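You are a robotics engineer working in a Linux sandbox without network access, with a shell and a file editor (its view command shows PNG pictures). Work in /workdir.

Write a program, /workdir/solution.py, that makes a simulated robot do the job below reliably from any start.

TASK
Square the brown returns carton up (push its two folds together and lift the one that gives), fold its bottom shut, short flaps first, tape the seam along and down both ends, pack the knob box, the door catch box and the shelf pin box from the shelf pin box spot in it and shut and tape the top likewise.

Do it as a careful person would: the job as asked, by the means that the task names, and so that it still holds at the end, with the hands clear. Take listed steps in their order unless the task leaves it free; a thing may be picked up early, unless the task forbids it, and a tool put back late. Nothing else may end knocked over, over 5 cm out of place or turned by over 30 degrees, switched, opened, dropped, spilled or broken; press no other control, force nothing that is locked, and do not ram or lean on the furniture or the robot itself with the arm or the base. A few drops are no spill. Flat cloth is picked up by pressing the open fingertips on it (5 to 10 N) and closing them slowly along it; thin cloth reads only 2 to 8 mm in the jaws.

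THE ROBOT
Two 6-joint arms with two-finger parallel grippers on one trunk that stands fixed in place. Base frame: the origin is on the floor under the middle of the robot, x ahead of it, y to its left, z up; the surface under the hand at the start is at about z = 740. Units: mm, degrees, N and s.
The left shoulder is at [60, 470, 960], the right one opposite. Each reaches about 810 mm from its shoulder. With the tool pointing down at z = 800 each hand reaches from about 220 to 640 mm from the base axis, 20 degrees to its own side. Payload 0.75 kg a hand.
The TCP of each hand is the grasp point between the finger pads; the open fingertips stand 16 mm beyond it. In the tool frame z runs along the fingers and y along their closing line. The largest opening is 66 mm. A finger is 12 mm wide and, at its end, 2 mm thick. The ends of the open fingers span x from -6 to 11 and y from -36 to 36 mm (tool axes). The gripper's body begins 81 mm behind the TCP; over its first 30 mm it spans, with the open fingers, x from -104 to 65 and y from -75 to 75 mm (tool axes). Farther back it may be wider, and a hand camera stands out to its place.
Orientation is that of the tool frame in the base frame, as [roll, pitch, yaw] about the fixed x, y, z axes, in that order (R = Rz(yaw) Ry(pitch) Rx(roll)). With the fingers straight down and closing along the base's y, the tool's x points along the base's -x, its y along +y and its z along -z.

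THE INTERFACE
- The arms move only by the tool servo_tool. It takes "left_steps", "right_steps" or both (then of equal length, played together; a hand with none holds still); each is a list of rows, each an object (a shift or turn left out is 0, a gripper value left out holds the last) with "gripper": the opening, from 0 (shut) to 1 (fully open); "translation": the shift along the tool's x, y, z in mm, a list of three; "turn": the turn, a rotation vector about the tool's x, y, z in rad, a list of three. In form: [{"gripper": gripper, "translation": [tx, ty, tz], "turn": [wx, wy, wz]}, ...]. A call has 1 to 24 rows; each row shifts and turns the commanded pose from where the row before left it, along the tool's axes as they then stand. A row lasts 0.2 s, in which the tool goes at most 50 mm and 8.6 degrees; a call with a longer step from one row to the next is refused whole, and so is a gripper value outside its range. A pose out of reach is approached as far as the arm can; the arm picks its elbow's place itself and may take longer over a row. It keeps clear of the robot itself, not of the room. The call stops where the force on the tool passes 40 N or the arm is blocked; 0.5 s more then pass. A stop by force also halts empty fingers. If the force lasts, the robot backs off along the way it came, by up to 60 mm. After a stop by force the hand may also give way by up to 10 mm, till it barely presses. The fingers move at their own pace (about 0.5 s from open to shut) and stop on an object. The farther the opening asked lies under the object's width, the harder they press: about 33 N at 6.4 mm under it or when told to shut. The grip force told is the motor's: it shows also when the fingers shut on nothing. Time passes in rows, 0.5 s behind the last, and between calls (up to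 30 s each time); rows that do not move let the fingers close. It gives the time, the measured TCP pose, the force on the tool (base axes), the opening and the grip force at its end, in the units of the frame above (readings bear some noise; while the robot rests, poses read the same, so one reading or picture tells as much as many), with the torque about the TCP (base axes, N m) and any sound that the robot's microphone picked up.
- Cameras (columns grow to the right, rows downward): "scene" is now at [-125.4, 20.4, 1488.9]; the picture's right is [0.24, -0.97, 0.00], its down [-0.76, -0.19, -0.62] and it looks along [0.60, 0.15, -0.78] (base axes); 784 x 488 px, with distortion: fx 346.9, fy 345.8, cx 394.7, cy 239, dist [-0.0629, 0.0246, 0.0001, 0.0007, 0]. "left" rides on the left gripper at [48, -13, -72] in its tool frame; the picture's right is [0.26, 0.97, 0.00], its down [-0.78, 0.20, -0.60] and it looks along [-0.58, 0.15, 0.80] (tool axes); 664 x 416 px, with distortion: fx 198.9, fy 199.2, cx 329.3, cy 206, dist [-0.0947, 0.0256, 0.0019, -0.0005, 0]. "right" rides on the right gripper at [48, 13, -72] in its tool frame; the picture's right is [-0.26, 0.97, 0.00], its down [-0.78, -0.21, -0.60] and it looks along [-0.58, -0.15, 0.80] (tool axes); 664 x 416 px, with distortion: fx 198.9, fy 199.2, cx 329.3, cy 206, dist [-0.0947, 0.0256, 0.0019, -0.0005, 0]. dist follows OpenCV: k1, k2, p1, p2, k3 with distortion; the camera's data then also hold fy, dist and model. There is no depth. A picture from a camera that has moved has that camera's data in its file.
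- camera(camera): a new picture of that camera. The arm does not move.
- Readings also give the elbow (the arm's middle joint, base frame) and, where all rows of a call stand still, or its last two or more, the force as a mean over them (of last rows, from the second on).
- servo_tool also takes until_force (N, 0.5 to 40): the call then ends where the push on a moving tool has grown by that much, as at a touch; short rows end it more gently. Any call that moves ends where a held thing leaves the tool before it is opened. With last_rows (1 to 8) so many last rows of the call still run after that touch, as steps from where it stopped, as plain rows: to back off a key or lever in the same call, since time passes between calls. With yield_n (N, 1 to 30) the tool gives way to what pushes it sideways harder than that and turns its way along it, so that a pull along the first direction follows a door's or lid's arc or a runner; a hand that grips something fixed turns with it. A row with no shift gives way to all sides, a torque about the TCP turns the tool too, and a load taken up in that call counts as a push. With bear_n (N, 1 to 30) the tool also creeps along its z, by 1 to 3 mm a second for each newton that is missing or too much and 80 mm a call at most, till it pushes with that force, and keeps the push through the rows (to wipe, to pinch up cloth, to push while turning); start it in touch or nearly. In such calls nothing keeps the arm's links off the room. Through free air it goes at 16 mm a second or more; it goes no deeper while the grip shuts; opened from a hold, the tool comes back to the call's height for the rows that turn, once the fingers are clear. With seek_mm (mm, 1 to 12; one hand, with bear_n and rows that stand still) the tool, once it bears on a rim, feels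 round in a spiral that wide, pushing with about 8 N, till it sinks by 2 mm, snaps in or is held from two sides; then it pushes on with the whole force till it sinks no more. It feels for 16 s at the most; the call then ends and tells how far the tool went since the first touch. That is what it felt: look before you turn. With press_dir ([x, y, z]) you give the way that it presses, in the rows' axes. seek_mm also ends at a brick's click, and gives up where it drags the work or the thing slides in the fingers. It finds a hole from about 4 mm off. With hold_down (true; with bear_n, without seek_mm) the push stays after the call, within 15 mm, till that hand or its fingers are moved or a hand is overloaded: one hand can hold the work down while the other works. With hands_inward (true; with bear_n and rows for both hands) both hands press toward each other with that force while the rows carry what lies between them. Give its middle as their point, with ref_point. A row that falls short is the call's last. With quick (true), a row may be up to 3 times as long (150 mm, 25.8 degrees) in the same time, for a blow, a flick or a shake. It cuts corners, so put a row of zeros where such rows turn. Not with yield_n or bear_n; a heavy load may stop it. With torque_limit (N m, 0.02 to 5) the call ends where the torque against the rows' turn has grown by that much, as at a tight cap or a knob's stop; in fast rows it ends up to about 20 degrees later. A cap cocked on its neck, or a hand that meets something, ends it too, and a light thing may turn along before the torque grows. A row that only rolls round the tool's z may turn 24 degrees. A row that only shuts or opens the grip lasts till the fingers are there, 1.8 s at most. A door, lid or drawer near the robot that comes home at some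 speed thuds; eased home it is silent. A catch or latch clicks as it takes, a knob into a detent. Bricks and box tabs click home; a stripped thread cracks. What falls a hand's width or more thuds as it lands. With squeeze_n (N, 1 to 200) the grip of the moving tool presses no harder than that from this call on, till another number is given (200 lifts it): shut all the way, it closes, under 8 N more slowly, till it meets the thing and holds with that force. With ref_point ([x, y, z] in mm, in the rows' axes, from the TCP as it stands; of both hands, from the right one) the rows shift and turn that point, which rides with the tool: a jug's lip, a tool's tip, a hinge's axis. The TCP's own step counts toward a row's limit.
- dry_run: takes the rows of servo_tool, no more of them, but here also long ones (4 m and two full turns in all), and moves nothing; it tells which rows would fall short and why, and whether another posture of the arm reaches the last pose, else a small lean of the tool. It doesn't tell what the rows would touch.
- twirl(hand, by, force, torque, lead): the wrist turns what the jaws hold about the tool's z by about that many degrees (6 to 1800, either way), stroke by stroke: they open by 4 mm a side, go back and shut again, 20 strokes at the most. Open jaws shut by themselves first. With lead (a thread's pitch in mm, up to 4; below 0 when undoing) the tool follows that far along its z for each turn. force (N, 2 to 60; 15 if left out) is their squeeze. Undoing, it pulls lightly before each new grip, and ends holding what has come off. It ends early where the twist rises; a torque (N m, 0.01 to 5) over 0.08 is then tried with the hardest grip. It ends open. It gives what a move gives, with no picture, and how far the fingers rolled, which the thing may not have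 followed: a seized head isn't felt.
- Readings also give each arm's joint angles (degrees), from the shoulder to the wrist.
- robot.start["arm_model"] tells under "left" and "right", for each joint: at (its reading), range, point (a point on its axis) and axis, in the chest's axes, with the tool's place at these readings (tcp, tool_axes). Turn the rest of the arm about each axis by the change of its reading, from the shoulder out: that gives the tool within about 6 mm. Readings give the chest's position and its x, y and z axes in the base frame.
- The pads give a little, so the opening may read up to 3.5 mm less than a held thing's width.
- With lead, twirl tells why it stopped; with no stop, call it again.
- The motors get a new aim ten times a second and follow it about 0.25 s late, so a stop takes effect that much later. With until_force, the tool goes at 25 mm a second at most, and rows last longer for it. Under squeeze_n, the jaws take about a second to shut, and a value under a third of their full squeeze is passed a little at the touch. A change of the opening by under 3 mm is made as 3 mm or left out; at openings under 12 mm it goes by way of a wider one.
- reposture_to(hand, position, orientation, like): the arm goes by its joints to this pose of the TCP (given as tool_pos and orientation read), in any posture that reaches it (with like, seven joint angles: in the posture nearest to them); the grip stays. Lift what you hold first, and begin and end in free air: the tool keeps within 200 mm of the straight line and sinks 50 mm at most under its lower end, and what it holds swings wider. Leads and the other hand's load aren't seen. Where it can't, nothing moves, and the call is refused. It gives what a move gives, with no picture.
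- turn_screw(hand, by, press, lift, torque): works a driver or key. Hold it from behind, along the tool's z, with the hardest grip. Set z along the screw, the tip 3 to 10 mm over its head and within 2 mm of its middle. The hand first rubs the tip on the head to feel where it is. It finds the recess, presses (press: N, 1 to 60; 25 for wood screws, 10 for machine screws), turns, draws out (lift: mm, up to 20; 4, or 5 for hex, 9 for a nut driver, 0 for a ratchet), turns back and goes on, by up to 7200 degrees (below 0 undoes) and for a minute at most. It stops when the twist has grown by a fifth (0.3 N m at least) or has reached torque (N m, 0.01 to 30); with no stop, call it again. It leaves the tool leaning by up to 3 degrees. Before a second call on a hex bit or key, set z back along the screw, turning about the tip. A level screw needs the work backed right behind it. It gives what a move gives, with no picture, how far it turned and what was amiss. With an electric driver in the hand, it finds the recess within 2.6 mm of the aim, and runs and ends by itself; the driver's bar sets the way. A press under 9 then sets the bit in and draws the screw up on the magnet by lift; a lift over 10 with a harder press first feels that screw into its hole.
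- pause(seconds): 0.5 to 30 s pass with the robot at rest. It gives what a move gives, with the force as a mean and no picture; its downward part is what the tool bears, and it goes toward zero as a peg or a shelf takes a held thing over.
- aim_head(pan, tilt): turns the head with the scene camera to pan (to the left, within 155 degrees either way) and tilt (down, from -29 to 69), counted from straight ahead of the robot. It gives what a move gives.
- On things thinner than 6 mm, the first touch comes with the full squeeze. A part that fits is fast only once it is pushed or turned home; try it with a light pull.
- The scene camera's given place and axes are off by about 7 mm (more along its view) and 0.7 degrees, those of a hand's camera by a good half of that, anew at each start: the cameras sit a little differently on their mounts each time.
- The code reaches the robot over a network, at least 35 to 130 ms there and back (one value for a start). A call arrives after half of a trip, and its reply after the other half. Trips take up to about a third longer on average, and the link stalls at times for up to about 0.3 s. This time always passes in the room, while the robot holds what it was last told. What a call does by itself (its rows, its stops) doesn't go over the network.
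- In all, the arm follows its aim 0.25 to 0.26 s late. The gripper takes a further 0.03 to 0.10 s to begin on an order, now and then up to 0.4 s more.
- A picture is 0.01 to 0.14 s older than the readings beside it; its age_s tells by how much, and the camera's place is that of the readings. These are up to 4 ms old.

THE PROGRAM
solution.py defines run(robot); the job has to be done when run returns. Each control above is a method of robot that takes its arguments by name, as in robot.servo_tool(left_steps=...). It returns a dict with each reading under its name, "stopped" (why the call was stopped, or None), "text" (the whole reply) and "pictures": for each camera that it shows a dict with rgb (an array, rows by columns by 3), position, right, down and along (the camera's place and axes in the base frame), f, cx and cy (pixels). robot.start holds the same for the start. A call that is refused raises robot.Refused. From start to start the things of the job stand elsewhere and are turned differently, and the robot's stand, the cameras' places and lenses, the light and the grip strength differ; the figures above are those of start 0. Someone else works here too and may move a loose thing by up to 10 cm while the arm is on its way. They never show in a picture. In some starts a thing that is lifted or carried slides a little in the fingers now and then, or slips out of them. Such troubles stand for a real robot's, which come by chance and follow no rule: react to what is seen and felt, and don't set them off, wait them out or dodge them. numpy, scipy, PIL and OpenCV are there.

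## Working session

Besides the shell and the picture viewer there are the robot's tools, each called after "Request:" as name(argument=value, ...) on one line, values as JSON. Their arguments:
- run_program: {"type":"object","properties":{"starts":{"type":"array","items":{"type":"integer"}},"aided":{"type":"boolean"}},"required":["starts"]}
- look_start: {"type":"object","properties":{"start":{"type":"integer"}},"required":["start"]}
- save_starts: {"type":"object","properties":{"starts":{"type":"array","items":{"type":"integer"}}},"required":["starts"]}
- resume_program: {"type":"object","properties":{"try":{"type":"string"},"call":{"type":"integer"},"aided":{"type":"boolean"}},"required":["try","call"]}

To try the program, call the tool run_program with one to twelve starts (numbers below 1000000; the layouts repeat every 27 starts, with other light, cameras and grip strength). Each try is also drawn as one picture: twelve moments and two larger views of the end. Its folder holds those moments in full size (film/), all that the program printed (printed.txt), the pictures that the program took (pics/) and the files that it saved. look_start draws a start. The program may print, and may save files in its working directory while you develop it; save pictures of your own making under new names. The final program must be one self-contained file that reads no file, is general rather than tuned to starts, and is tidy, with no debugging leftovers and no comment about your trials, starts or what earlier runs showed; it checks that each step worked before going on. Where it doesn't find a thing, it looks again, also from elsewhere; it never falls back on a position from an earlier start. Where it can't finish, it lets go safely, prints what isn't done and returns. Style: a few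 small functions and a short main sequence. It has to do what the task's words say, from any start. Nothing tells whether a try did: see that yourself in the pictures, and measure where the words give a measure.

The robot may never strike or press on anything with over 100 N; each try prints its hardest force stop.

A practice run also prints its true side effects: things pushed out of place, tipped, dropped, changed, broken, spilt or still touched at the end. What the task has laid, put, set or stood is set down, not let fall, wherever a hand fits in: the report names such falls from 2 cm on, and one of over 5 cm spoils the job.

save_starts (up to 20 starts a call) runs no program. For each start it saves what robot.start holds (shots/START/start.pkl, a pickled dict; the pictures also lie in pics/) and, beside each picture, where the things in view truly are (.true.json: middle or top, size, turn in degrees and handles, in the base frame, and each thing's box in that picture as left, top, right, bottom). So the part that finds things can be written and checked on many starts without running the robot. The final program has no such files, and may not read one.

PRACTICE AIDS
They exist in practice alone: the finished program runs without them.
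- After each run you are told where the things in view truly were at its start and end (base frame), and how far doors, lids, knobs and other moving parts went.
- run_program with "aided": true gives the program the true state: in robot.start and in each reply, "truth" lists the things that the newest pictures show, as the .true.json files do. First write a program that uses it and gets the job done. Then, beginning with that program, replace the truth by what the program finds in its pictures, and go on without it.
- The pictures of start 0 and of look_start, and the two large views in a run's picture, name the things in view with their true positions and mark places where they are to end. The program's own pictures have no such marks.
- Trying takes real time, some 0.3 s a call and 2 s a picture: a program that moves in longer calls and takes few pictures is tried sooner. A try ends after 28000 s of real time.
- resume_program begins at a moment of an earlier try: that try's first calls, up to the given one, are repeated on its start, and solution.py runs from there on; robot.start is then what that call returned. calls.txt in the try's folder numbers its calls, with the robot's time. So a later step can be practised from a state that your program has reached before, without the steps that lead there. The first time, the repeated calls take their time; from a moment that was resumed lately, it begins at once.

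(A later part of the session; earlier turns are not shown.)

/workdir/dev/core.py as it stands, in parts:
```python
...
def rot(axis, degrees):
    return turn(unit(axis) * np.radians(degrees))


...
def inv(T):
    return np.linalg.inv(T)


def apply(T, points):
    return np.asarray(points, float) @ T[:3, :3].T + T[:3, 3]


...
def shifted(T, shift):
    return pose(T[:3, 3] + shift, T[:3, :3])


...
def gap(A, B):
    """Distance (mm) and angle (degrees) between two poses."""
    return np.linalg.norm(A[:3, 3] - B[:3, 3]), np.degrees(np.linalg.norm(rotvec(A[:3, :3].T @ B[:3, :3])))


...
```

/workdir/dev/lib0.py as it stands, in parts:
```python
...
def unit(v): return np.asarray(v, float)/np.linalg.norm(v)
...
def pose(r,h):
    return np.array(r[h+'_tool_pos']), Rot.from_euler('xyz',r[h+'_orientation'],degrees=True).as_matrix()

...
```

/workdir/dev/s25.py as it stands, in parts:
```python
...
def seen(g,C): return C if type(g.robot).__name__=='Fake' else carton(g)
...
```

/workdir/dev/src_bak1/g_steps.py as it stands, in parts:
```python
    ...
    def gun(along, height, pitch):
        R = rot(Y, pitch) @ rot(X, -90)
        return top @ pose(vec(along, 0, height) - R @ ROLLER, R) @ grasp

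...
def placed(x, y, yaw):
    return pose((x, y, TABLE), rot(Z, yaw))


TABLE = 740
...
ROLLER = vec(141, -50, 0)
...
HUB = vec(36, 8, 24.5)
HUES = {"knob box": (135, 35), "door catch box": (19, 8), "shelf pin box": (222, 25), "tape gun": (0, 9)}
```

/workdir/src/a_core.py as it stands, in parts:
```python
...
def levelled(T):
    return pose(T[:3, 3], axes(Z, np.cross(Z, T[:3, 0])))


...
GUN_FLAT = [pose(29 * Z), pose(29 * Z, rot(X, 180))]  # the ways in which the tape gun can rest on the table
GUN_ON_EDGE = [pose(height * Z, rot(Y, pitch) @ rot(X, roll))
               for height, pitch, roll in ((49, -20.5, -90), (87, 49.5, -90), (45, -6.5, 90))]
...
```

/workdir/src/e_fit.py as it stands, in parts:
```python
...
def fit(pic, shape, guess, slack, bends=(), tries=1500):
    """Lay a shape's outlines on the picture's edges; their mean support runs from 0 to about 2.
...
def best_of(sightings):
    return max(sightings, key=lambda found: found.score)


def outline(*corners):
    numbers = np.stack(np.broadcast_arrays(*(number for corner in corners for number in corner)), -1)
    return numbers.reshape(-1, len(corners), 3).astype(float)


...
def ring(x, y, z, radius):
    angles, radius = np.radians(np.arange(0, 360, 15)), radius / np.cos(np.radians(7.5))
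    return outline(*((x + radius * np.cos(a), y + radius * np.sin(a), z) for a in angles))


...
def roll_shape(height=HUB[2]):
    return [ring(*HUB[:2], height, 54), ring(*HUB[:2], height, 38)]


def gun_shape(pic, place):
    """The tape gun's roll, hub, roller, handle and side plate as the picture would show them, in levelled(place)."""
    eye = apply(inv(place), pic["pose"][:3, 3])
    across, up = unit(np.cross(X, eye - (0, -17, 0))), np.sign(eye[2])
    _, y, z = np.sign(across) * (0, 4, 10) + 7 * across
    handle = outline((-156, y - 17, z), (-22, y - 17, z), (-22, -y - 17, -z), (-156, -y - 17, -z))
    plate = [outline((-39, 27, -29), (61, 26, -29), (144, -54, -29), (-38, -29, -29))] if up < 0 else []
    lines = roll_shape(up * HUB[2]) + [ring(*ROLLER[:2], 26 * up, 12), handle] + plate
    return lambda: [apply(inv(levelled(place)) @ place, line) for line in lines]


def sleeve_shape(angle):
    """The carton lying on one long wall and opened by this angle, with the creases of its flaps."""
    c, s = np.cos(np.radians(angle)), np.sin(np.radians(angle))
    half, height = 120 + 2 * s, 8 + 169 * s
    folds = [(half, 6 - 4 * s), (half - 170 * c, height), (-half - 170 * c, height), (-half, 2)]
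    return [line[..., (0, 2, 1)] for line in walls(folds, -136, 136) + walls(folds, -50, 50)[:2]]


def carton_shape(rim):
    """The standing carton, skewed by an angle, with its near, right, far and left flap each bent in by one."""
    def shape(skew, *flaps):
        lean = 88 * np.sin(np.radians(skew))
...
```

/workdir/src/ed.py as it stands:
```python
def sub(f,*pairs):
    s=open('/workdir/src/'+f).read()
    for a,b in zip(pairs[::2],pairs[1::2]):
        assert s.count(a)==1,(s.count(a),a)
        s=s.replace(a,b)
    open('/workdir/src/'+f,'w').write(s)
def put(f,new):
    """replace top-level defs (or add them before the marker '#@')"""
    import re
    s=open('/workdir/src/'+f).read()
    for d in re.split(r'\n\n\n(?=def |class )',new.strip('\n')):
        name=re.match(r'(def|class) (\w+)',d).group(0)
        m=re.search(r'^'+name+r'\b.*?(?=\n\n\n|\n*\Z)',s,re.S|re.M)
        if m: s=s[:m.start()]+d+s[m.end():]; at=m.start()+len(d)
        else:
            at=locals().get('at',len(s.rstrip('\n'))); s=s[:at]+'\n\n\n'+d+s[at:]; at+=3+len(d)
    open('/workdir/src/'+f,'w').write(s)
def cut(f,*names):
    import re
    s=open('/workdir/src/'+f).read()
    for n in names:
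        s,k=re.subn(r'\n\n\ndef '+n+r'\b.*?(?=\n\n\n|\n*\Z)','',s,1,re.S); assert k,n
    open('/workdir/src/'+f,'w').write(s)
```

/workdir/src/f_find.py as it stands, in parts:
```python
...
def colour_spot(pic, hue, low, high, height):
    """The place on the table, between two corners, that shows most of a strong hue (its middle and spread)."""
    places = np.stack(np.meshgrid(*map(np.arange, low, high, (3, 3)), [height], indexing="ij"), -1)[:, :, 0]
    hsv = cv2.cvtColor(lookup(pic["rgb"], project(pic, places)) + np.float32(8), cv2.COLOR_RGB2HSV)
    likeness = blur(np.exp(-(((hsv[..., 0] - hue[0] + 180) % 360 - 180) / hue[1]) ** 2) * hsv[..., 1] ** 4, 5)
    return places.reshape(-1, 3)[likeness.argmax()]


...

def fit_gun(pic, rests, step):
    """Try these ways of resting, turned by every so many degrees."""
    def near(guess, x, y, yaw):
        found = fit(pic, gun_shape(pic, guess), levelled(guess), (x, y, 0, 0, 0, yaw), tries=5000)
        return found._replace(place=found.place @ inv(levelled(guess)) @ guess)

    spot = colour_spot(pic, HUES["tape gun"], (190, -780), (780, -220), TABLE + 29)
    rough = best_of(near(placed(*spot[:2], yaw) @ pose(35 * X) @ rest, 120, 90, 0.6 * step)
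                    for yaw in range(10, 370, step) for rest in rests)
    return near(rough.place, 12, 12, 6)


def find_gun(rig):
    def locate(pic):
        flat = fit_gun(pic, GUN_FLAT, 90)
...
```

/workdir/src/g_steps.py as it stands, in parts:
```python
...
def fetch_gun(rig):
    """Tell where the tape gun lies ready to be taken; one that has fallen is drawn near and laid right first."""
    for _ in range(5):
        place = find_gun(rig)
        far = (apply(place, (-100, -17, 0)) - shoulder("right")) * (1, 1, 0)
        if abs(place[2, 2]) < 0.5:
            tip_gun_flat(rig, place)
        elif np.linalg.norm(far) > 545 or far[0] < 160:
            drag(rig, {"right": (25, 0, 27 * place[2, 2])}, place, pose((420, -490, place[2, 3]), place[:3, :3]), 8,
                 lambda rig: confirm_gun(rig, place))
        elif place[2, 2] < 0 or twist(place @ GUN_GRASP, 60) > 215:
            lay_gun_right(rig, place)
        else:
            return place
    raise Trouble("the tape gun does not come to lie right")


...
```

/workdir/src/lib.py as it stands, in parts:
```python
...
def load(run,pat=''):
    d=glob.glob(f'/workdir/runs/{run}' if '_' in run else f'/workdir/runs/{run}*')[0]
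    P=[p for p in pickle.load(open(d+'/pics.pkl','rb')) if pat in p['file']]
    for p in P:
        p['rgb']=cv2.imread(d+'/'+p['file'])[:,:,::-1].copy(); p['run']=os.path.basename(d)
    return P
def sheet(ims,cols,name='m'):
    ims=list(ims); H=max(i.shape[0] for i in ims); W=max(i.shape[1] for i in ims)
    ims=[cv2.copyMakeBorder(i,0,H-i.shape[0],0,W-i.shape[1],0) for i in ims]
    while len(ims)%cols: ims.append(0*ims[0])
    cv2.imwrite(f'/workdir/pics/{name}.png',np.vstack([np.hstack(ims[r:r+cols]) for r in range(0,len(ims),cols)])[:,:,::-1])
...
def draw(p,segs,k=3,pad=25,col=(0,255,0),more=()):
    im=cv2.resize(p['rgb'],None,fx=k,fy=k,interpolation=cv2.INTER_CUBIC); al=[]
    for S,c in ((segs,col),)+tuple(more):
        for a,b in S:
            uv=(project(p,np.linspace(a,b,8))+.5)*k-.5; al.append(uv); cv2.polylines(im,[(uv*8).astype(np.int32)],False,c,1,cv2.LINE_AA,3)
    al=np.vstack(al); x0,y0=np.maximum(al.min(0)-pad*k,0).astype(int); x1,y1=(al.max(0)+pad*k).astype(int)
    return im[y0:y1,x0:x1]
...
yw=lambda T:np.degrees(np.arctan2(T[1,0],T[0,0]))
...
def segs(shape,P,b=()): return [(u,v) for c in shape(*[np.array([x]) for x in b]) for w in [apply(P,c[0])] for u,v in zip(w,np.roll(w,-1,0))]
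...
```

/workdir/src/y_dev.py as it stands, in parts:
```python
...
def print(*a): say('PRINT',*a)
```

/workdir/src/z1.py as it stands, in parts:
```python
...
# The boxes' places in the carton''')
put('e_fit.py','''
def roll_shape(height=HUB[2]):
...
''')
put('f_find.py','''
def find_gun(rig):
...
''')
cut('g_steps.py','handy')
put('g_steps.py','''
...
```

View /workdir/pics/m.png

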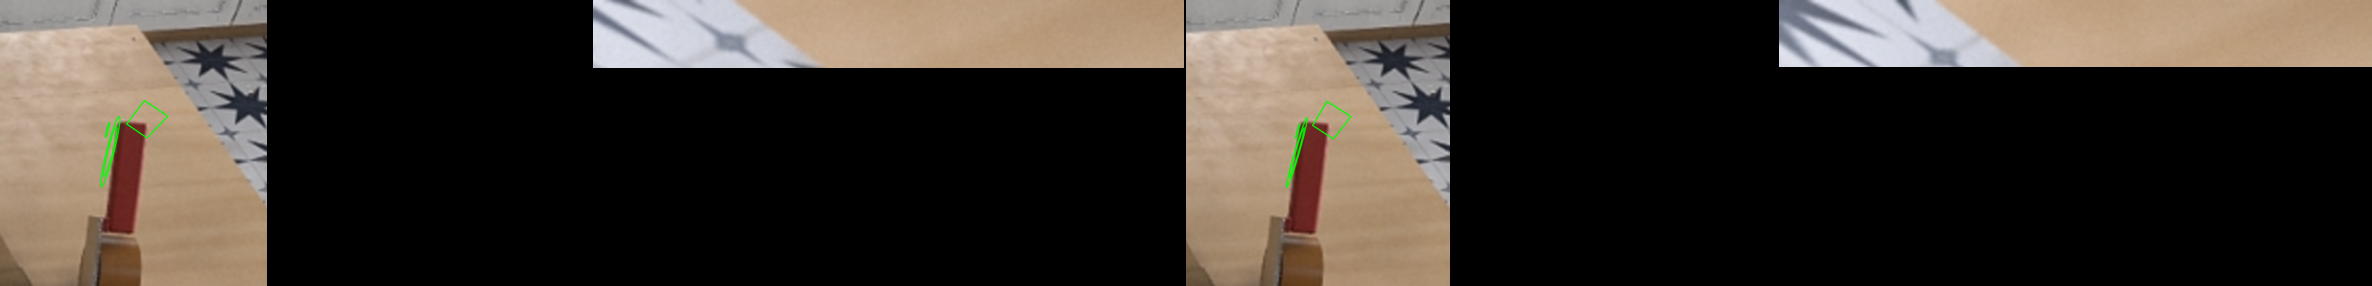

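```bash
cd /workdir/src; cat > /tmp/e1.py <<'EOF'
from ed import *
put('f_find.py','''def fit_gun(pic, rests, step):
    """Try these ways of resting, turned by every so many degrees."""
    def guesses(rest):
        middle = apply(rest, -35 * X)
        spot = colour_spot(pic, HUES["tape gun"], (190, -780), (780, -220), TABLE + middle[2])
        return [placed(*spot[:2], yaw) @ shifted(rest, -middle[0] * X) for yaw in range(10, 370, step)]

    def near(guess, x, y, yaw):
        found = fit(pic, gun_shape(pic, guess), levelled(guess), (x, y, 0, 0, 0, yaw), tries=5000)
        return found._replace(place=found.place @ inv(levelled(guess)) @ guess)

    rough = best_of(near(guess, 120, 90, 0.6 * step) for rest in rests for guess in guesses(rest))
    return near(rough.place, 12, 12, 6)
''')
put('e_fit.py','''def gun_shape(pic, place):
    """The tape gun's roll, hub, roller, handle and side plate as the picture would show them, in levelled(place)."""
    eye = apply(inv(place), pic["pose"][:3, 3])
    across, up = unit(np.cross(X, eye - (0, -17, 0))), np.sign(eye[2])
    _, y, z = np.sign(across) * (0, 4, 10) + 7 * across
    handle = outline((-156, y - 17, z), (-22, y - 17, z), (-22, -y - 17, -z), (-156, -y - 17, -z))
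    plate = [outline((-39, 27, -29), (61, 26, -29), (144, -54, -29), (-38, -29, -29))] if up < 0 else []
    lines = roll_shape(up * HUB[2]) + [ring(*ROLLER[:2], 26 * up, 12), handle] + plate
    if is_on_edge(place):
        lines += [mantle(HUB, 54, eye), mantle(ROLLER + 26 * Z, 12, eye)]
    return lambda: [apply(inv(levelled(place)) @ place, line) for line in lines]


def mantle(end, radius, eye):
    """The half that the eye sees of a cylinder that reaches from its end along z to as far below 0."""
    arc = [end + rot(Z, angle) @ unit((eye - end) * (1, 1, 0)) * radius for angle in np.linspace(-88, 88, 12)]
    return outline(*arc, *(point * (1, 1, -1) for point in reversed(arc)))


def is_on_edge(gun):
    return abs(gun[2, 2]) < 0.5
''')
sub('g_steps.py','if abs(place[2, 2]) < 0.5:','if is_on_edge(place):')
EOF
./py /tmp/e1.py; cat > /tmp/t.py <<'EOF'
from lib import *
import lib
from multiprocessing import Pool
P=[]; seen=set()
for r in ('071_start22','070_start22','071_start23','071_start4','069_start22'):
    for p in load(r,'tidy'):
        t=p['truth'].get('red tape gun')
        if p['camera']=='scene' and t and 80<t['tilt']<100 and (r,round(t['yaw'])) not in seen: P.append(p); seen.add((r,round(t['yaw'])))
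def job(p):
    f=fit_gun(p,GUN_ON_EDGE,45); g=fit_gun(p,GUN_FLAT,90); t=p['truth']['red tape gun']
    return f"{p['run']} z{t['centre'][2]:.0f} {t['yaw']:.0f} e{(f.place[:3,3]-t['centre']).round()} {(yw(f.place)-t['yaw']+180)%360-180:.0f} s{f.score:.0f} q{f.support:.2f} flat s{g.score:.0f} q{g.support:.2f}",draw(p,segs(f.shape,levelled(f.place)),k=2,pad=10)
R=Pool(2).map(job,P)
for r in R: print(r[0])
sheet([r[1] for r in R],6)
for r in ('071_start22','071_start23','071_start4','069_start22','069_start4'):
    for p in load(r,'tidy'):
        t=p['truth'].get('red tape gun')
        if p['camera']=='scene': T=t
        elif T and 80<T['tilt']<100 and T['centre'][2]<800:
            G=p['fits'][0][0]@pose(axes=GUN_ON_EDGE[0][:3,:3]); n,f=(fit(p,gun_shape(p,G),levelled(G),(x,y,0,0,0,w),(),4000) for x,y,w in((12,10,8),(105,105,30)))
            print(r,p['n'],'%.2f %.2f'%(n.support,f.support),np.round(gap(n.place,f.place)),end=' | ')
EOF
time ./py /tmp/t.py
```

```text
071_start22 z789 117 e[-7. -6.  0.] -1 s202 q1.05 flat s-5 q0.53
071_start22 z789 140 e[-6. -2.  0.] 0 s211 q1.32 flat s-25 q0.49
071_start22 z827 165 e[-4. -5.  0.] -0 s486 q1.56 flat s1 q0.55
070_start22 z789 111 e[-7. -6.  0.] -2 s218 q1.05 flat s-14 q0.50
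070_start22 z827 -170 e[-3. -6.  0.] -0 s405 q1.24 flat s37 q0.71
071_start23 z789 128 e[0. 4. 0.] -0 s207 q1.14 flat s-52 q0.39
071_start23 z789 148 e[2. 3. 0.] 1 s104 q0.78 flat s6 q0.57
071_start23 z789 176 e[ 4. -0.  0.] 1 s269 q0.99 flat s55 q0.67
071_start4 z789 101 e[ 3. -0.  0.] -0 s351 q1.24 flat s-32 q0.46
071_start4 z789 154 e[ 6. -4.  0.] 2 s239 q1.07 flat s-33 q0.47
069_start22 z789 -177 e[-5. -6.  0.] 0 s188 q0.90 flat s-39 q0.45
069_start22 z789 -151 e[-5. -6.  0.] -0 s221 q0.90 flat s75 q0.72
071_start22 54 1.23 1.23 [0. 0.] | 071_start22 60 1.01 1.07 [4. 1.] | 071_start23 54 1.20 1.20 [0. 0.] | 071_start23 60 1.15 1.15 [0. 0.] | 071_start23 106 1.33 1.32 [0. 0.] | 071_start4 54 1.43 1.43 [0. 0.] | 071_start4 101 1.28 1.27 [1. 1.] | 069_start22 113 1.04 1.04 [0. 0.] | 069_start22 141 0.97 0.97 [0. 0.] | 069_start22 147 1.23 1.23 [0. 0.] | 069_start4 54 0.97 0.96 [0. 0.] | 069_start4 60 1.27 1.28 [0. 0.] | 069_start4 66 0.87 0.88 [1. 0.] | 069_start4 72 1.21 1.21 [0. 0.] | 069_start4 78 0.79 0.89 [29.  1.] | 069_start4 131 1.28 1.29 [0. 0.] | 069_start4 137 1.38 1.39 [0. 0.] | 069_start4 143 1.13 1.15 [0. 0.] | 
real	5m33.588s
user	9m37.142s
sys	0m23.091s
```

View /workdir/pics/m.png

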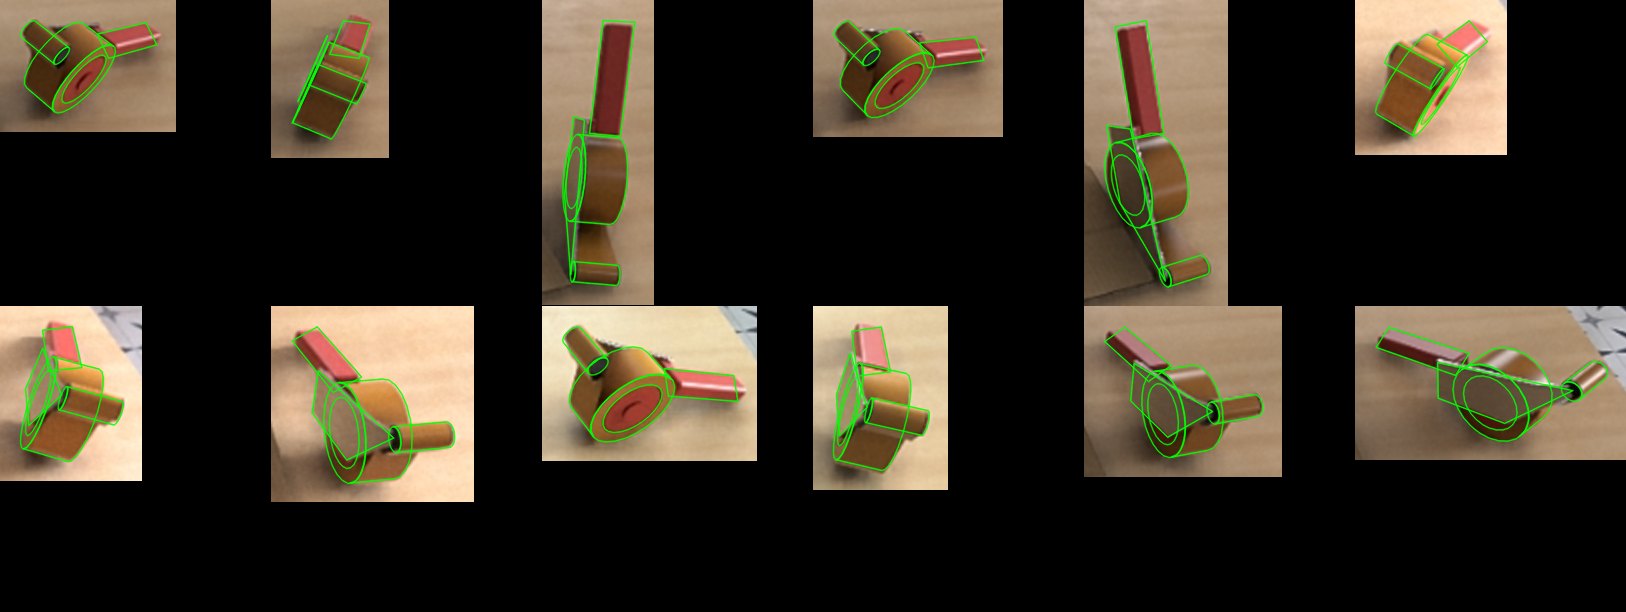

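```bash
cd /workdir/src; ls -la; wc -l [a-h]_*.py; ls /workdir/dev | head -50; ls /workdir/runs | tail -8
```

```text
total 212
drwxr-xr-x 2 agent agent  4096 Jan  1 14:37 .
drwxr-xr-x 9 agent agent  4096 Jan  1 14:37 ..
-rw-r--r-- 1 agent agent  7365 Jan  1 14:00 a_core.py
-rw-r--r-- 1 agent agent  9022 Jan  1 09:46 b_motion.py
-rw-r--r-- 1 agent agent  1104 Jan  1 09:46 c_cam.py
-rw-r--r-- 1 agent agent  3839 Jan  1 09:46 d_survey.py
-rwxr-xr-x 1 agent agent  1914 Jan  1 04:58 dry.py
-rw-r--r-- 1 agent agent  9601 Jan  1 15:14 e_fit.py
-rw-r--r-- 1 agent agent   968 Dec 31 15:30 ed.py
-rw-r--r-- 1 agent agent  7297 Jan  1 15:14 f_find.py
-rwxr-xr-x 1 agent agent   169 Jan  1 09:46 final.sh
-rw-r--r-- 1 agent agent   737 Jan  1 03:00 flaps.py
-rw-r--r-- 1 agent agent 22772 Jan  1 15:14 g_steps.py
-rw-r--r-- 1 agent agent   734 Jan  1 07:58 gf.py
-rw-r--r-- 1 agent agent   594 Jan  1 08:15 gi.py
-rw-r--r-- 1 agent agent   902 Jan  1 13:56 gih.py
-rw-r--r-- 1 agent agent   887 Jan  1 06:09 gp.py
-rw-r--r-- 1 agent agent  4686 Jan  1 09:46 h_main.py
-rwxr-xr-x 1 agent agent   248 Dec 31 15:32 last.sh
-rw-r--r-- 1 agent agent   785 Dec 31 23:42 lat.py
-rw-r--r-- 1 agent agent  3777 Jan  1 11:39 lib.py
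-rwxr-xr-x 1 agent agent   173 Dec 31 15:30 mk.sh
-rwxr-xr-x 1 agent agent   124 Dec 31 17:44 py
-rw-r--r-- 1 agent agent   443 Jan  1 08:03 rolls.py
-rwxr-xr-x 1 agent agent   343 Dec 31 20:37 seg.sh
-rwxr-xr-x 1 agent agent  1887 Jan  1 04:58 smoke.py
-rw-r--r-- 1 agent agent   669 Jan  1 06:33 t1.py
-rw-r--r-- 1 agent agent  2132 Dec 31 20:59 t_dry.py
-rw-r--r-- 1 agent agent   816 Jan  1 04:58 t_reach.py
-rw-r--r-- 1 agent agent   840 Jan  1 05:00 t_reach2.py
-rw-r--r-- 1 agent agent  1192 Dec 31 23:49 tape.py
-rwxr-xr-x 1 agent agent   432 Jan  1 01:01 tr.sh
-rw-r--r-- 1 agent agent  1015 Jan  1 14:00 x_edge.py
-rw-r--r-- 1 agent agent  1204 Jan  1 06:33 x_gun.py
-rw-r--r-- 1 agent agent   545 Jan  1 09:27 x_lean.py
-rw-r--r-- 1 agent agent   481 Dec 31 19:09 x_log.py
-rw-r--r-- 1 agent agent  1493 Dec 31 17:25 x_truth.py
-rw-r--r-- 1 agent agent  5938 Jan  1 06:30 y_dev.py
-rw-r--r-- 1 agent agent  6824 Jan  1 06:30 z1.py
  193 a_core.py
  185 b_motion.py
   23 c_cam.py
   74 d_survey.py
  181 e_fit.py
  158 f_find.py
  500 g_steps.py
  130 h_main.py
 1444 total
an1.py
an10.py
an2.py
an3.py
an4.py
an5.py
an6.py
an7.py
an8.py
an9.py
cam.py
core.py
dry.py
e1.py
e10.py
e11.py
e12.py
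e13.py
e14.py
e15.py
e16.py
e17.py
e18.py
e19.py
e2.py
e20.py
e21.py
e22.py
e23.py
e24.py
e3.py
e4.py
e5.py
e6.py
e7.py
e8.py
e9.py
kin.py
last.sh
lib0.py
mk.sh
mont.py
off.py
rig.py
rv.py
s25.py
src_bak1
src_bak2
src_bak3
src_bak4
070_start22
070_start23
070_start4
070_start40
070_start41
071_start22
071_start23
071_start4
```

```bash
cd /workdir/src; cp -r /workdir/src /workdir/dev/src_bak8; cat a_core.py b_motion.py c_cam.py d_survey.py
```

```text
"""Square up the returns carton, fold and tape its bottom, pack three boxes in it, and fold and tape its top.

Things are found by fitting their outlines to the pictures. The soft arms are led joint by joint, and press by being
aimed beyond what they touch. Each step in STEPS is checked in new pictures and repeated if it has not worked.
Poses are 4 x 4 matrices in the base frame; the units are mm, degrees and N.
"""
from collections import namedtuple
from contextlib import suppress
from itertools import combinations

import cv2
import numpy as np
from scipy.optimize import least_squares
from scipy.spatial.transform import Rotation

X, Y, Z = np.eye(3)
HANDS = ("left", "right")
CAMERAS = HANDS + ("scene",)
HEAD = {"pan": -8, "tilt": 50}
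Sighting = namedtuple("Sighting", "shape place bends score support")


# ---- Geometry --------------------------------------------------------------------------------------------------------

def vec(*values):
    return np.array(values, float)


def unit(v):
    return np.asarray(v, float) / np.linalg.norm(v)


def turn(rotvec):
    return cv2.Rodrigues(np.asarray(rotvec, float))[0]


def rot(axis, degrees):
    return turn(unit(axis) * np.radians(degrees))


def rotvec(matrix):
    return Rotation.from_matrix(matrix).as_rotvec()


def pose(position=(0, 0, 0), axes=np.eye(3)):
    out = np.eye(4)
    out[:3, :3], out[:3, 3] = axes, position
    return out


def inv(T):
    return np.linalg.inv(T)


def apply(T, points):
    return np.asarray(points, float) @ T[:3, :3].T + T[:3, 3]


def axes(z, y):
    """Tool axes with the fingers along z and closing, as nearly as can be, along y."""
    z = unit(z)
    y = unit(y - np.dot(y, z) * z)
    return np.column_stack([np.cross(y, z), y, z])


def shifted(T, shift):
    return pose(T[:3, 3] + shift, T[:3, :3])


def raised(T, height):
    return shifted(T, max(height - T[2, 3], 0) * Z)


def between(A, B, share):
    spin = rotvec(A[:3, :3].T @ B[:3, :3])
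    return pose(A[:3, 3] + share * (B[:3, 3] - A[:3, 3]), A[:3, :3] @ turn(share * spin))


def gap(A, B):
    """Distance (mm) and angle (degrees) between two poses."""
    return np.linalg.norm(A[:3, 3] - B[:3, 3]), np.degrees(np.linalg.norm(rotvec(A[:3, :3].T @ B[:3, :3])))


def is_near(A, B, distance, angle):
    return np.all(np.less(gap(A, B), (distance, angle)))


def tip(point, R, aside=0):
    """The tool pose with axes R that puts the ends of the fingers at this point."""
    return pose(point - R @ vec(2, aside, 16), R)


def placed(x, y, yaw):
    return pose((x, y, TABLE), rot(Z, yaw))


def levelled(T):
    return pose(T[:3, 3], axes(Z, np.cross(Z, T[:3, 0])))


# ---- The things of the job -------------------------------------------------------------------------------------------

DOWN = axes(-Z, Y)
TABLE = 740
BOXES = {"knob box": (85, 55, 38), "door catch box": (100, 45, 30), "shelf pin box": (70, 50, 34)}
LYING, PROPPED = [(-30, 30), (-45, 15), (0, 0)], [(-30, 30), (0, 0), (-38, 38)]  # ranges of box_shape's numbers
HUES = {"knob box": (135, 35), "door catch box": (19, 8), "shelf pin box": (222, 25), "tape gun": (0, 9)}
BOTTOM_UP, TOP_UP = 187, 104  # the height of the carton's upper rim over the table
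TURNED_HEIGHTS = {0: 118, -90: 88, -180: 71, -270: 88}  # of its middle, by how far it is rolled from bottom up
HUB, ROLLER, HANDLE_WIDTH = vec(36, 8, 24.5), vec(141, -50, 0), 21.8
GUN_FLAT = [pose(29 * Z), pose(29 * Z, rot(X, 180))]  # the ways in which the tape gun can rest on the table
GUN_ON_EDGE = [pose(height * Z, rot(Y, pitch) @ rot(X, roll))
               for height, pitch, roll in ((49, -20.5, -90), (87, 49.5, -90), (45, -6.5, 90))]
GUN_GRASP = tip(vec(-45, -17, -7), rot(Z, 180) @ DOWN)

# Where things are brought to be worked on, chosen by the arms' reach.
SLOTS = [placed(x, 355, 90) for x in (375, 460, 545)]
SQUARING_PLACE, TURNING_PLACE, TAPING_PLACE = placed(395, 100, 90), placed(400, 10, 90), placed(405, -78, 131)
LIFTING_PLACE, LAYING_PLACE = pose((515, -490, TABLE + 29), rot(Z, 82)), placed(440, -525, 10)
# The boxes' places in the carton: in its middle, clear of the short flaps' swing.
PACKING = dict(zip(BOXES, (pose((0, -37, 9), rot(X, -8)), pose((0, 37, 9), rot(X, 8)), pose((0, -27, 45), rot(Z, 90)))))

# ---- The arms --------------------------------------------------------------------------------------------------------

LINKS = (vec(0, 0, 0), vec(59.5, 0, 300), vec(0, 0, 200), vec(0, 0, 100), vec(0, 0, 104.7), vec(0, 0, 95))
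LOW, HIGH = vec(-175, -104, 2, -175, -105, -175), vec(175, 70, 178, 175, 126, 175)
PLAY = vec(0.2, 1.05, 0.55, 0.2, 0.32, 0.26)  # degrees by which each joint trails its aim
SAG = vec(0, 2.4, 1.8, 5, 2.5, 0)  # degrees per metre of the hand's lever
GIVE = vec(0.38, 0.28, 0.18, 0.63, 0.3, 2.5)  # degrees per N m
FINGERTIPS = vec(0, 0, 12)
REST = {"left": vec(0, -22, 112, 0, 70, 0), "right": vec(-25, -22, 112, 0, 70, 0)}
SURVEY_POSTURES = ((60, 0, 55, -30, 75, 115), (-15, 15, 70, 80, 105, 115), (-20, -45, 125, 70, 75, 50),
                   (40, 0, 125, 90, 25, -10), (5, -30, 140, 65, 35, -105), (30, 15, 75, -10, 70, -45),
                   (60, -10, 135, -55, 25, 0), (65, 25, 125, -90, 95, 45))
OVER_CARTON, BEYOND_CARTON = vec(45, 26, 71, 12, 71, 118), vec(9, 39, 71, 60, 74, 124)
GUN_WAY_BACK = [vec(73, 5, 98, 62, -38, -68), vec(35, -8, 112, -14, -22, 6), vec(6, 8, 104, -58, -44, 83)]


def side(hand):
    return 1 if hand == "left" else -1


def shoulder(hand):
    return vec(60, 470 * side(hand), 960)


def chain(hand, q):
    """The tool's pose, and a point on each joint's axis with that axis, at joint angles q."""
    roll = -side(hand) * Z
    p, R, points, dirs = shoulder(hand), np.eye(3), [], []
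    for angle, axis, link in zip(q, (roll, Y, Y, roll, Y, roll), LINKS):
        points.append(p)
        dirs.append(R @ axis)
        R = R @ rot(axis, angle)
        p = p + R @ link
    return pose(p, R), np.array(points), np.array(dirs)


def postures(hand, T):
    """Both sets of joint angles (wrist bent either way) that reach T; none if it is too far."""
    w = T[:3, 3] - 199.7 * T[:3, 2] - shoulder(hand)
    upper, crook = np.hypot(59.5, 300), np.arctan2(59.5, 300)
    c = (w @ w - upper ** 2 - 300 ** 2) / (600 * upper)
    if abs(c) > 1:
        return []
    bend, swing = np.arccos(c), np.arctan2(w[1], w[0])
    lift = np.arctan2(np.hypot(w[0], w[1]), w[2]) - np.arctan2(300 * np.sin(bend), upper + 300 * c) - crook
    M = (turn(swing * Z) @ turn((lift + bend + crook) * Y)).T @ T[:3, :3]
    k = -side(hand)
    return [np.degrees([k * swing, lift, bend + crook, k * np.arctan2(s * M[1, 2], s * M[0, 2]),
                        s * np.arccos(np.clip(M[2, 2], -1, 1)), k * np.arctan2(s * M[2, 1], -s * M[2, 0])])
            for s in (1, -1)]


def room(q):
    """Degrees left to the nearest joint limit."""
    return min((q - LOW).min(), (HIGH - q).min())


def levers(hand, q):
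    """The lever (m) that the hand's weight has about each joint."""
    _, points, dirs = chain(hand, q)
    return np.einsum("ij,ij->i", dirs, np.cross(points[5] - points, -Z)) / 1000


def read_pose(reply, hand):
    return pose(reply[hand + "_tool_pos"],
                Rotation.from_euler("xyz", reply[hand + "_orientation"], degrees=True).as_matrix())


def read_joints(reply, hand):
    return np.delete(np.array(reply[hand + "_joint angles"], float), 2)



# ---- Moving ----------------------------------------------------------------------------------------------------------

class Trouble(Exception):
    """Something did not go as planned; the step may be tried again."""


def within_reach(hand, T):
    """T, leaned about the fingertips by a few degrees where the arm would otherwise be stretched straight."""
    wrist = apply(T, -199.7 * Z) - shoulder(hand)
    axis = np.cross(T[:3, 2], unit(wrist))
    lean = np.clip(np.degrees((np.linalg.norm(wrist) - 590) / 216 / np.linalg.norm(axis)), 0, 12)
    return tip(apply(T, (2, 0, 16)), rot(axis, lean) @ T[:3, :3])


def nearest_posture(hand, T, q, margin=1):
    options = [p for p in postures(hand, T) if room(p) > margin and np.abs(p - q).max() < 100]
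    if not options:
        raise Trouble(f"the {hand} hand cannot reach {T[:3, 3].round()}")
    return min(options, key=lambda p: np.abs(p - q).sum())


def posture(hand, T, bend=0):
    """The joint angles for T with the wrist bent the usual way (0) or the other (1)."""
    options = postures(hand, within_reach(hand, T))
    return nearest_posture(hand, within_reach(hand, T), options[bend] if options else 0)


class Arm:
    """Turns wanted joint angles into aims for the servo, allowing for the joints' offsets, sag, play and give."""

    def __init__(self, hand, reply):
        self.hand, self.offsets = hand, np.zeros(6)
        self.restart(reply)

    def restart(self, reply):
        self.q, self.lag = read_joints(reply, self.hand) + self.offsets, np.zeros(6)
        self.bearing = FINGERTIPS  # the point of the tool that pushes
        self.steer(self.q, np.zeros(3))

    def steer(self, q, push):
        T, points, dirs = chain(self.hand, q)
        give = GIVE * np.einsum("ij,ij->i", dirs, np.cross(apply(T, self.bearing) - points, push)) / 1000
        self.lag = np.clip(self.lag + (q - self.q) / 0.25, -1, 1)
        self.aim = chain(self.hand, q - self.offsets + PLAY * self.lag - SAG * levers(self.hand, q) + give)[0]
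        self.q, self.wanted, self.push = q, T, push
        return self.aim


def leg(hand, q, goal, count):
    """Joint angles on the way to a goal: in a straight line to a pose, joint by joint to joint angles."""
    if np.ndim(goal) == 1:
        return list(np.linspace(q, goal, count + 1)[1:])
    start, way = chain(hand, q)[0], [q]
    for share in np.linspace(0, 1, count + 1)[1:]:
        way.append(nearest_posture(hand, within_reach(hand, between(start, goal, share)), way[-1]))
    return way[1:]


def rows_needed(hand, q, goal, speed, spin):
    poses = [chain(hand, p)[0] for p in np.linspace(q, goal, 9)] if np.ndim(goal) == 1 else [chain(hand, q)[0], goal]
    steps = np.array([gap(a, b) for a, b in zip(poses, poses[1:])])
    return int(len(steps) * (steps / (0.2 * speed, 0.2 * spin)).max()) + 1


def servo_rows(aims):
    """Rows that lead the hands together through their lists of aims, none of them too long."""
    rows = {hand: [] for hand in aims}
    for pairs in zip(*(zip(way, way[1:]) for way in aims.values())):
        shares = np.linspace(0, 1, 2 + int(max(np.divide(gap(*pair), (49, 8.5)).max() for pair in pairs)))
        for hand, pair in zip(aims, pairs):
            for a, b in zip(shares, shares[1:]):
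                step = inv(between(*pair, a)) @ between(*pair, b)
                rows[hand].append({"translation": step[:3, 3].tolist(), "turn": rotvec(step[:3, :3]).tolist()})
    return rows


class Rig:
    """The robot, with what has been measured about its arms and cameras."""

    def __init__(self, robot):
        self.robot, self.reply = robot, robot.start
        self.arms = {hand: Arm(hand, robot.start) for hand in HANDS}
        self.mounts = {hand: inv(read_pose(robot.start, hand)) @ told_pose(robot.start["pictures"][hand])
                       for hand in HANDS}
        self.camera_errors = {camera: np.eye(4) for camera in CAMERAS}
        self.agreement = 0  # the share of the survey's rays that meet
        self.carton = None  # its latest sighting
        self.ways = {}  # for each box, how it was last seen to lie
        self.put_down = {}  # for each hand that carries something, how to be rid of it
        self.gun_home = None  # where the hand took the tape gun, while that is away from there
        self.packed = []  # the boxes that have been let go in the carton

    def call(self, name, **arguments):
        try:
            reply = getattr(self.robot, name)(**arguments)
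        except self.robot.Refused as refusal:
            raise Trouble(f"{name} was refused: {refusal}") from refusal
        if "left_tool_pos" in reply:
            self.reply = reply
        if reply["stopped"]:
            raise Trouble(reply["stopped"])
        return reply

    def at(self, hand):
        return chain(hand, read_joints(self.reply, hand) + self.arms[hand].offsets)[0]

    def width(self, hand):
        return self.reply[hand + "_grip_width"]

    def holds(self, hand):
        return 15 < self.width(hand) < 63

    def look(self, camera="scene"):
        pic = dict(self.call("camera", camera=camera)["pictures"][camera], camera=camera)
        pic["told"] = told_pose(pic)
        if camera in HANDS:
            pic["mount"] = self.mounts[camera]
            pic["joints"] = nearest_posture(camera, pic["told"] @ inv(pic["mount"]), self.arms[camera].q, -10)
        pic["pose"] = true_pose(pic, self.arms[camera].offsets if camera in HANDS else 0, self.camera_errors[camera])
        return pic

    def look_from(self, hand, q):
        """Take a picture with a hand's camera at these joint angles, and come back to rest."""
        self.go({hand: q}, speed=215, spin=36, grip=1, settle=1)
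        pic = self.look(hand)
        self.rest(hand)
        return pic

    def go(self, goals, speed=150, spin=30, grip=None, push=None, settle=0, **options):
        """Lead each hand through its goal or list of goals, while its push changes evenly to the one given."""
        goals = {hand: goal if isinstance(goal, list) else [goal] for hand, goal in goals.items()}
        ways = {hand: [self.arms[hand].q] for hand in goals}
        for stage in zip(*goals.values()):
            count = max(rows_needed(hand, ways[hand][-1], goal, speed, spin) for hand, goal in zip(goals, stage))
            for hand, goal in zip(goals, stage):
                ways[hand] += leg(hand, ways[hand][-1], goal, count)
        aims = {}
        for hand, way in ways.items():
            arm = self.arms[hand]
            pushes = np.linspace(arm.push, (push or {}).get(hand, arm.push), len(way))
            aims[hand] = [arm.steer(q, force) for q, force in zip(way, pushes)] + settle * [arm.aim]
        rows = servo_rows(aims)
        for hand in rows if grip is not None else ():
            rows[hand][0]["gripper"] = grip[hand] if isinstance(grip, dict) else grip
        self.play(rows, options)
        for hand in goals:
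            if not is_near(self.at(hand), self.arms[hand].wanted, 75, 20):
                raise Trouble(f"the {hand} hand has not followed")
            if hand in self.put_down and not self.holds(hand):
                raise Trouble(f"the {hand} hand has lost what it held")

    def play(self, rows, options):
        for first in range(0, max(map(len, rows.values())), 24):
            steps = {hand + "_steps": some[first:first + 24] for hand, some in rows.items()}
            self.call("servo_tool", **steps, **options)

    def nudge(self, shifts, **how):
        """Shift the hands from where they are wanted now, and stop pushing."""
        self.go({hand: shifted(self.arms[hand].wanted, shift) for hand, shift in shifts.items()},
                push=dict.fromkeys(shifts, np.zeros(3)), **how)

    def stay(self, *hands, **how):
        """Change the grip or the push without moving."""
        self.go({hand: self.arms[hand].q for hand in hands}, **{"settle": 2, **how})

    def anchor(self, hand, q):
        """Send the arm to these joint angles outright, since servo rows only tell it by how much its aim changes."""
        aim = self.arms[hand].steer(q, self.arms[hand].push)
        self.call("reposture_to", hand=hand, position=aim[:3, 3].tolist(), like=np.insert(q, 2, 0).tolist(),
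                  orientation=Rotation.from_matrix(aim[:3, :3]).as_euler("xyz", degrees=True).tolist())

    def hover(self, goals, height, grip=None):
        """Swing the hands to this height over their goals."""
        self.go({hand: posture(hand, raised(T, height)) for hand, T in goals.items()}, speed=215, spin=36, grip=grip,
                settle=1)

    def rest(self, *hands, height=0):
        """Lift the hands to this height and swing them out of the head camera's view."""
        self.go({hand: [raised(self.arms[hand].wanted, height), REST[hand]] for hand in hands}, speed=215, spin=36,
                push=dict.fromkeys(hands, np.zeros(3)))
        for hand in hands:
            if not is_near(self.at(hand), self.arms[hand].wanted, 11, 3):
                self.anchor(hand, REST[hand])

# ---- Cameras and their calibration -----------------------------------------------------------------------------------

def told_pose(pic):
    R = np.column_stack([pic["right"], pic["down"], pic["along"]])
    return pose(pic["position"], Rotation.from_matrix(R).as_matrix())


def project(pic, points):
    local = (np.asarray(points, float) - pic["pose"][:3, 3]) @ pic["pose"][:3, :3]
    x, y = np.clip(np.moveaxis(local[..., :2], -1, 0) / np.maximum(local[..., 2], 1), -2.5, 2.5)
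    k1, k2, p1, p2, k3 = pic["dist"]
    r2 = x * x + y * y
    gain = 1 + r2 * (k1 + r2 * (k2 + r2 * k3))
    return np.stack([pic["cx"] + pic["f"] * (x * gain + 2 * p1 * x * y + p2 * (r2 + 2 * x * x)),
                     pic["cy"] + pic["fy"] * (y * gain + 2 * p2 * x * y + p1 * (r2 + 2 * y * y))], -1)


def true_pose(pic, offsets, camera_error):
    """Where the camera really was, given its arm's joint offsets and its error on its mount."""
    if pic["camera"] not in HANDS:
        return pic["told"] @ camera_error
    return chain(pic["camera"], pic["joints"] + offsets)[0] @ pic["mount"] @ camera_error


def features(pic, view):
    """Rays and descriptors of a picture's keypoints, found after turning it to a view that all pictures share."""
    def rays(u, v):
        return np.stack([u - 500, v - 500, np.full_like(u, 1.25 * pic["f"])], -1) @ view.T

    pixels = project(pic, pic["pose"][:3, 3] + rays(*np.mgrid[:1000., :1000.][::-1])).astype(np.float32)
    grey = cv2.cvtColor(pic["rgb"], cv2.COLOR_RGB2GRAY)
    turned, seen = (cv2.remap(image, pixels, None, cv2.INTER_CUBIC) for image in (grey, np.ones_like(grey)))
    sift = cv2.SIFT_create(contrastThreshold=0.012, enable_precise_upscale=True)
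    points = {point.pt: point for point in sift.detect(turned, cv2.erode(seen, np.ones((15, 15))))}
    points = sorted((point for point in points.values() if point.size < 16), key=lambda point: -point.response)[:1200]
    for point in points:
        point.angle = 0
    if len(points) < 10:
        return np.zeros((0, 3)), np.zeros((0, 128))
    points, marks = sift.compute(turned, points)
    found = rays(*np.array([point.pt for point in points]).T) @ pic["pose"][:3, :3]
    return found / np.linalg.norm(found, axis=1, keepdims=True), np.sqrt(marks / marks.sum(1, keepdims=True))


def matches(pics):
    """Rows of two pictures' numbers and their rays to one and the same point."""
    rows = []
    for view in (DOWN, axes(X - 0.2 * Z, -Z)):
        found = [features(pic, view) for pic in pics]
        for i, j in combinations([n for n in range(len(pics)) if len(found[n][0])], 2):
            unlike = 1 - found[i][1] @ found[j][1].T
            best, (first, second) = unlike.argmin(1), np.partition(unlike, 1)[:, :2].T
            sure = np.flatnonzero((first < 0.5 * second) & (unlike.argmin(0)[best] == np.arange(len(best))))
            rows += [(i, j, *found[i][0][n], *found[j][0][best[n]]) for n in sure[::len(sure) // 60 + 1]]
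    return np.array(rows)


def ray_misses(pics, pairs, errors):
    """By how many degrees each pair of rays fails to meet, given the joint offsets and camera errors."""
    cameras = np.array([true_pose(pic, *errors[pic["camera"]]) for pic in pics])
    A, B = cameras[pairs[:, 0].astype(int)], cameras[pairs[:, 1].astype(int)]
    a, b = np.einsum("nij,nj->ni", A[:, :3, :3], pairs[:, 2:5]), np.einsum("nij,nj->ni", B[:, :3, :3], pairs[:, 5:])
    across_a, across_b = np.cross(B[:, :3, 3] - A[:, :3, 3], np.stack([a, b]))
    return np.degrees((across_a * b).sum(1) / np.sqrt((across_a ** 2 + across_b ** 2).sum(1)))


def fit_errors(pics, pairs):
    """The joint offsets and camera errors that make the matched rays meet, and the share of them that then do."""
    def errors(x):
        return {camera: (row[:6] * (0.7, 0.5, 0.5, 2, 2, 2), pose(6 * row[6:9], turn(slack * row[9:])))
                for camera, row, slack in zip(CAMERAS, x.reshape(3, 12), (0.004, 0.004, 0.01))}

    def residuals(x, scale):
        misses = ray_misses(pics, pairs, errors(x)) / scale
        return np.r_[misses / np.sqrt(1 + misses ** 2), x]

    x = np.zeros(36)
    for scale in (4, 1.5, 0.5, 0.2):
        x = least_squares(residuals, x, args=(scale,), method="lm", max_nfev=300, ftol=1e-5).x
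    return errors(x), np.mean(np.abs(ray_misses(pics, pairs, errors(x))) < 0.2)


def survey(rig):
    """Measure the joints' offsets and the cameras' mounting errors from pictures of the room."""
    rig.call("aim_head", **HEAD)
    rig.rest(*HANDS)
    pics = [rig.look()]
    for q in SURVEY_POSTURES:
        rig.go(dict.fromkeys(HANDS, vec(*q)), speed=215, spin=36, settle=2)
        pics += [rig.look(hand) for hand in HANDS]
    rig.rest(*HANDS)
    errors, rig.agreement = fit_errors(pics, matches(pics))
    rig.camera_errors = {camera: errors[camera][1] for camera in CAMERAS}
    for hand in HANDS:
        rig.arms[hand].offsets = errors[hand][0]
        rig.anchor(hand, REST[hand])
```

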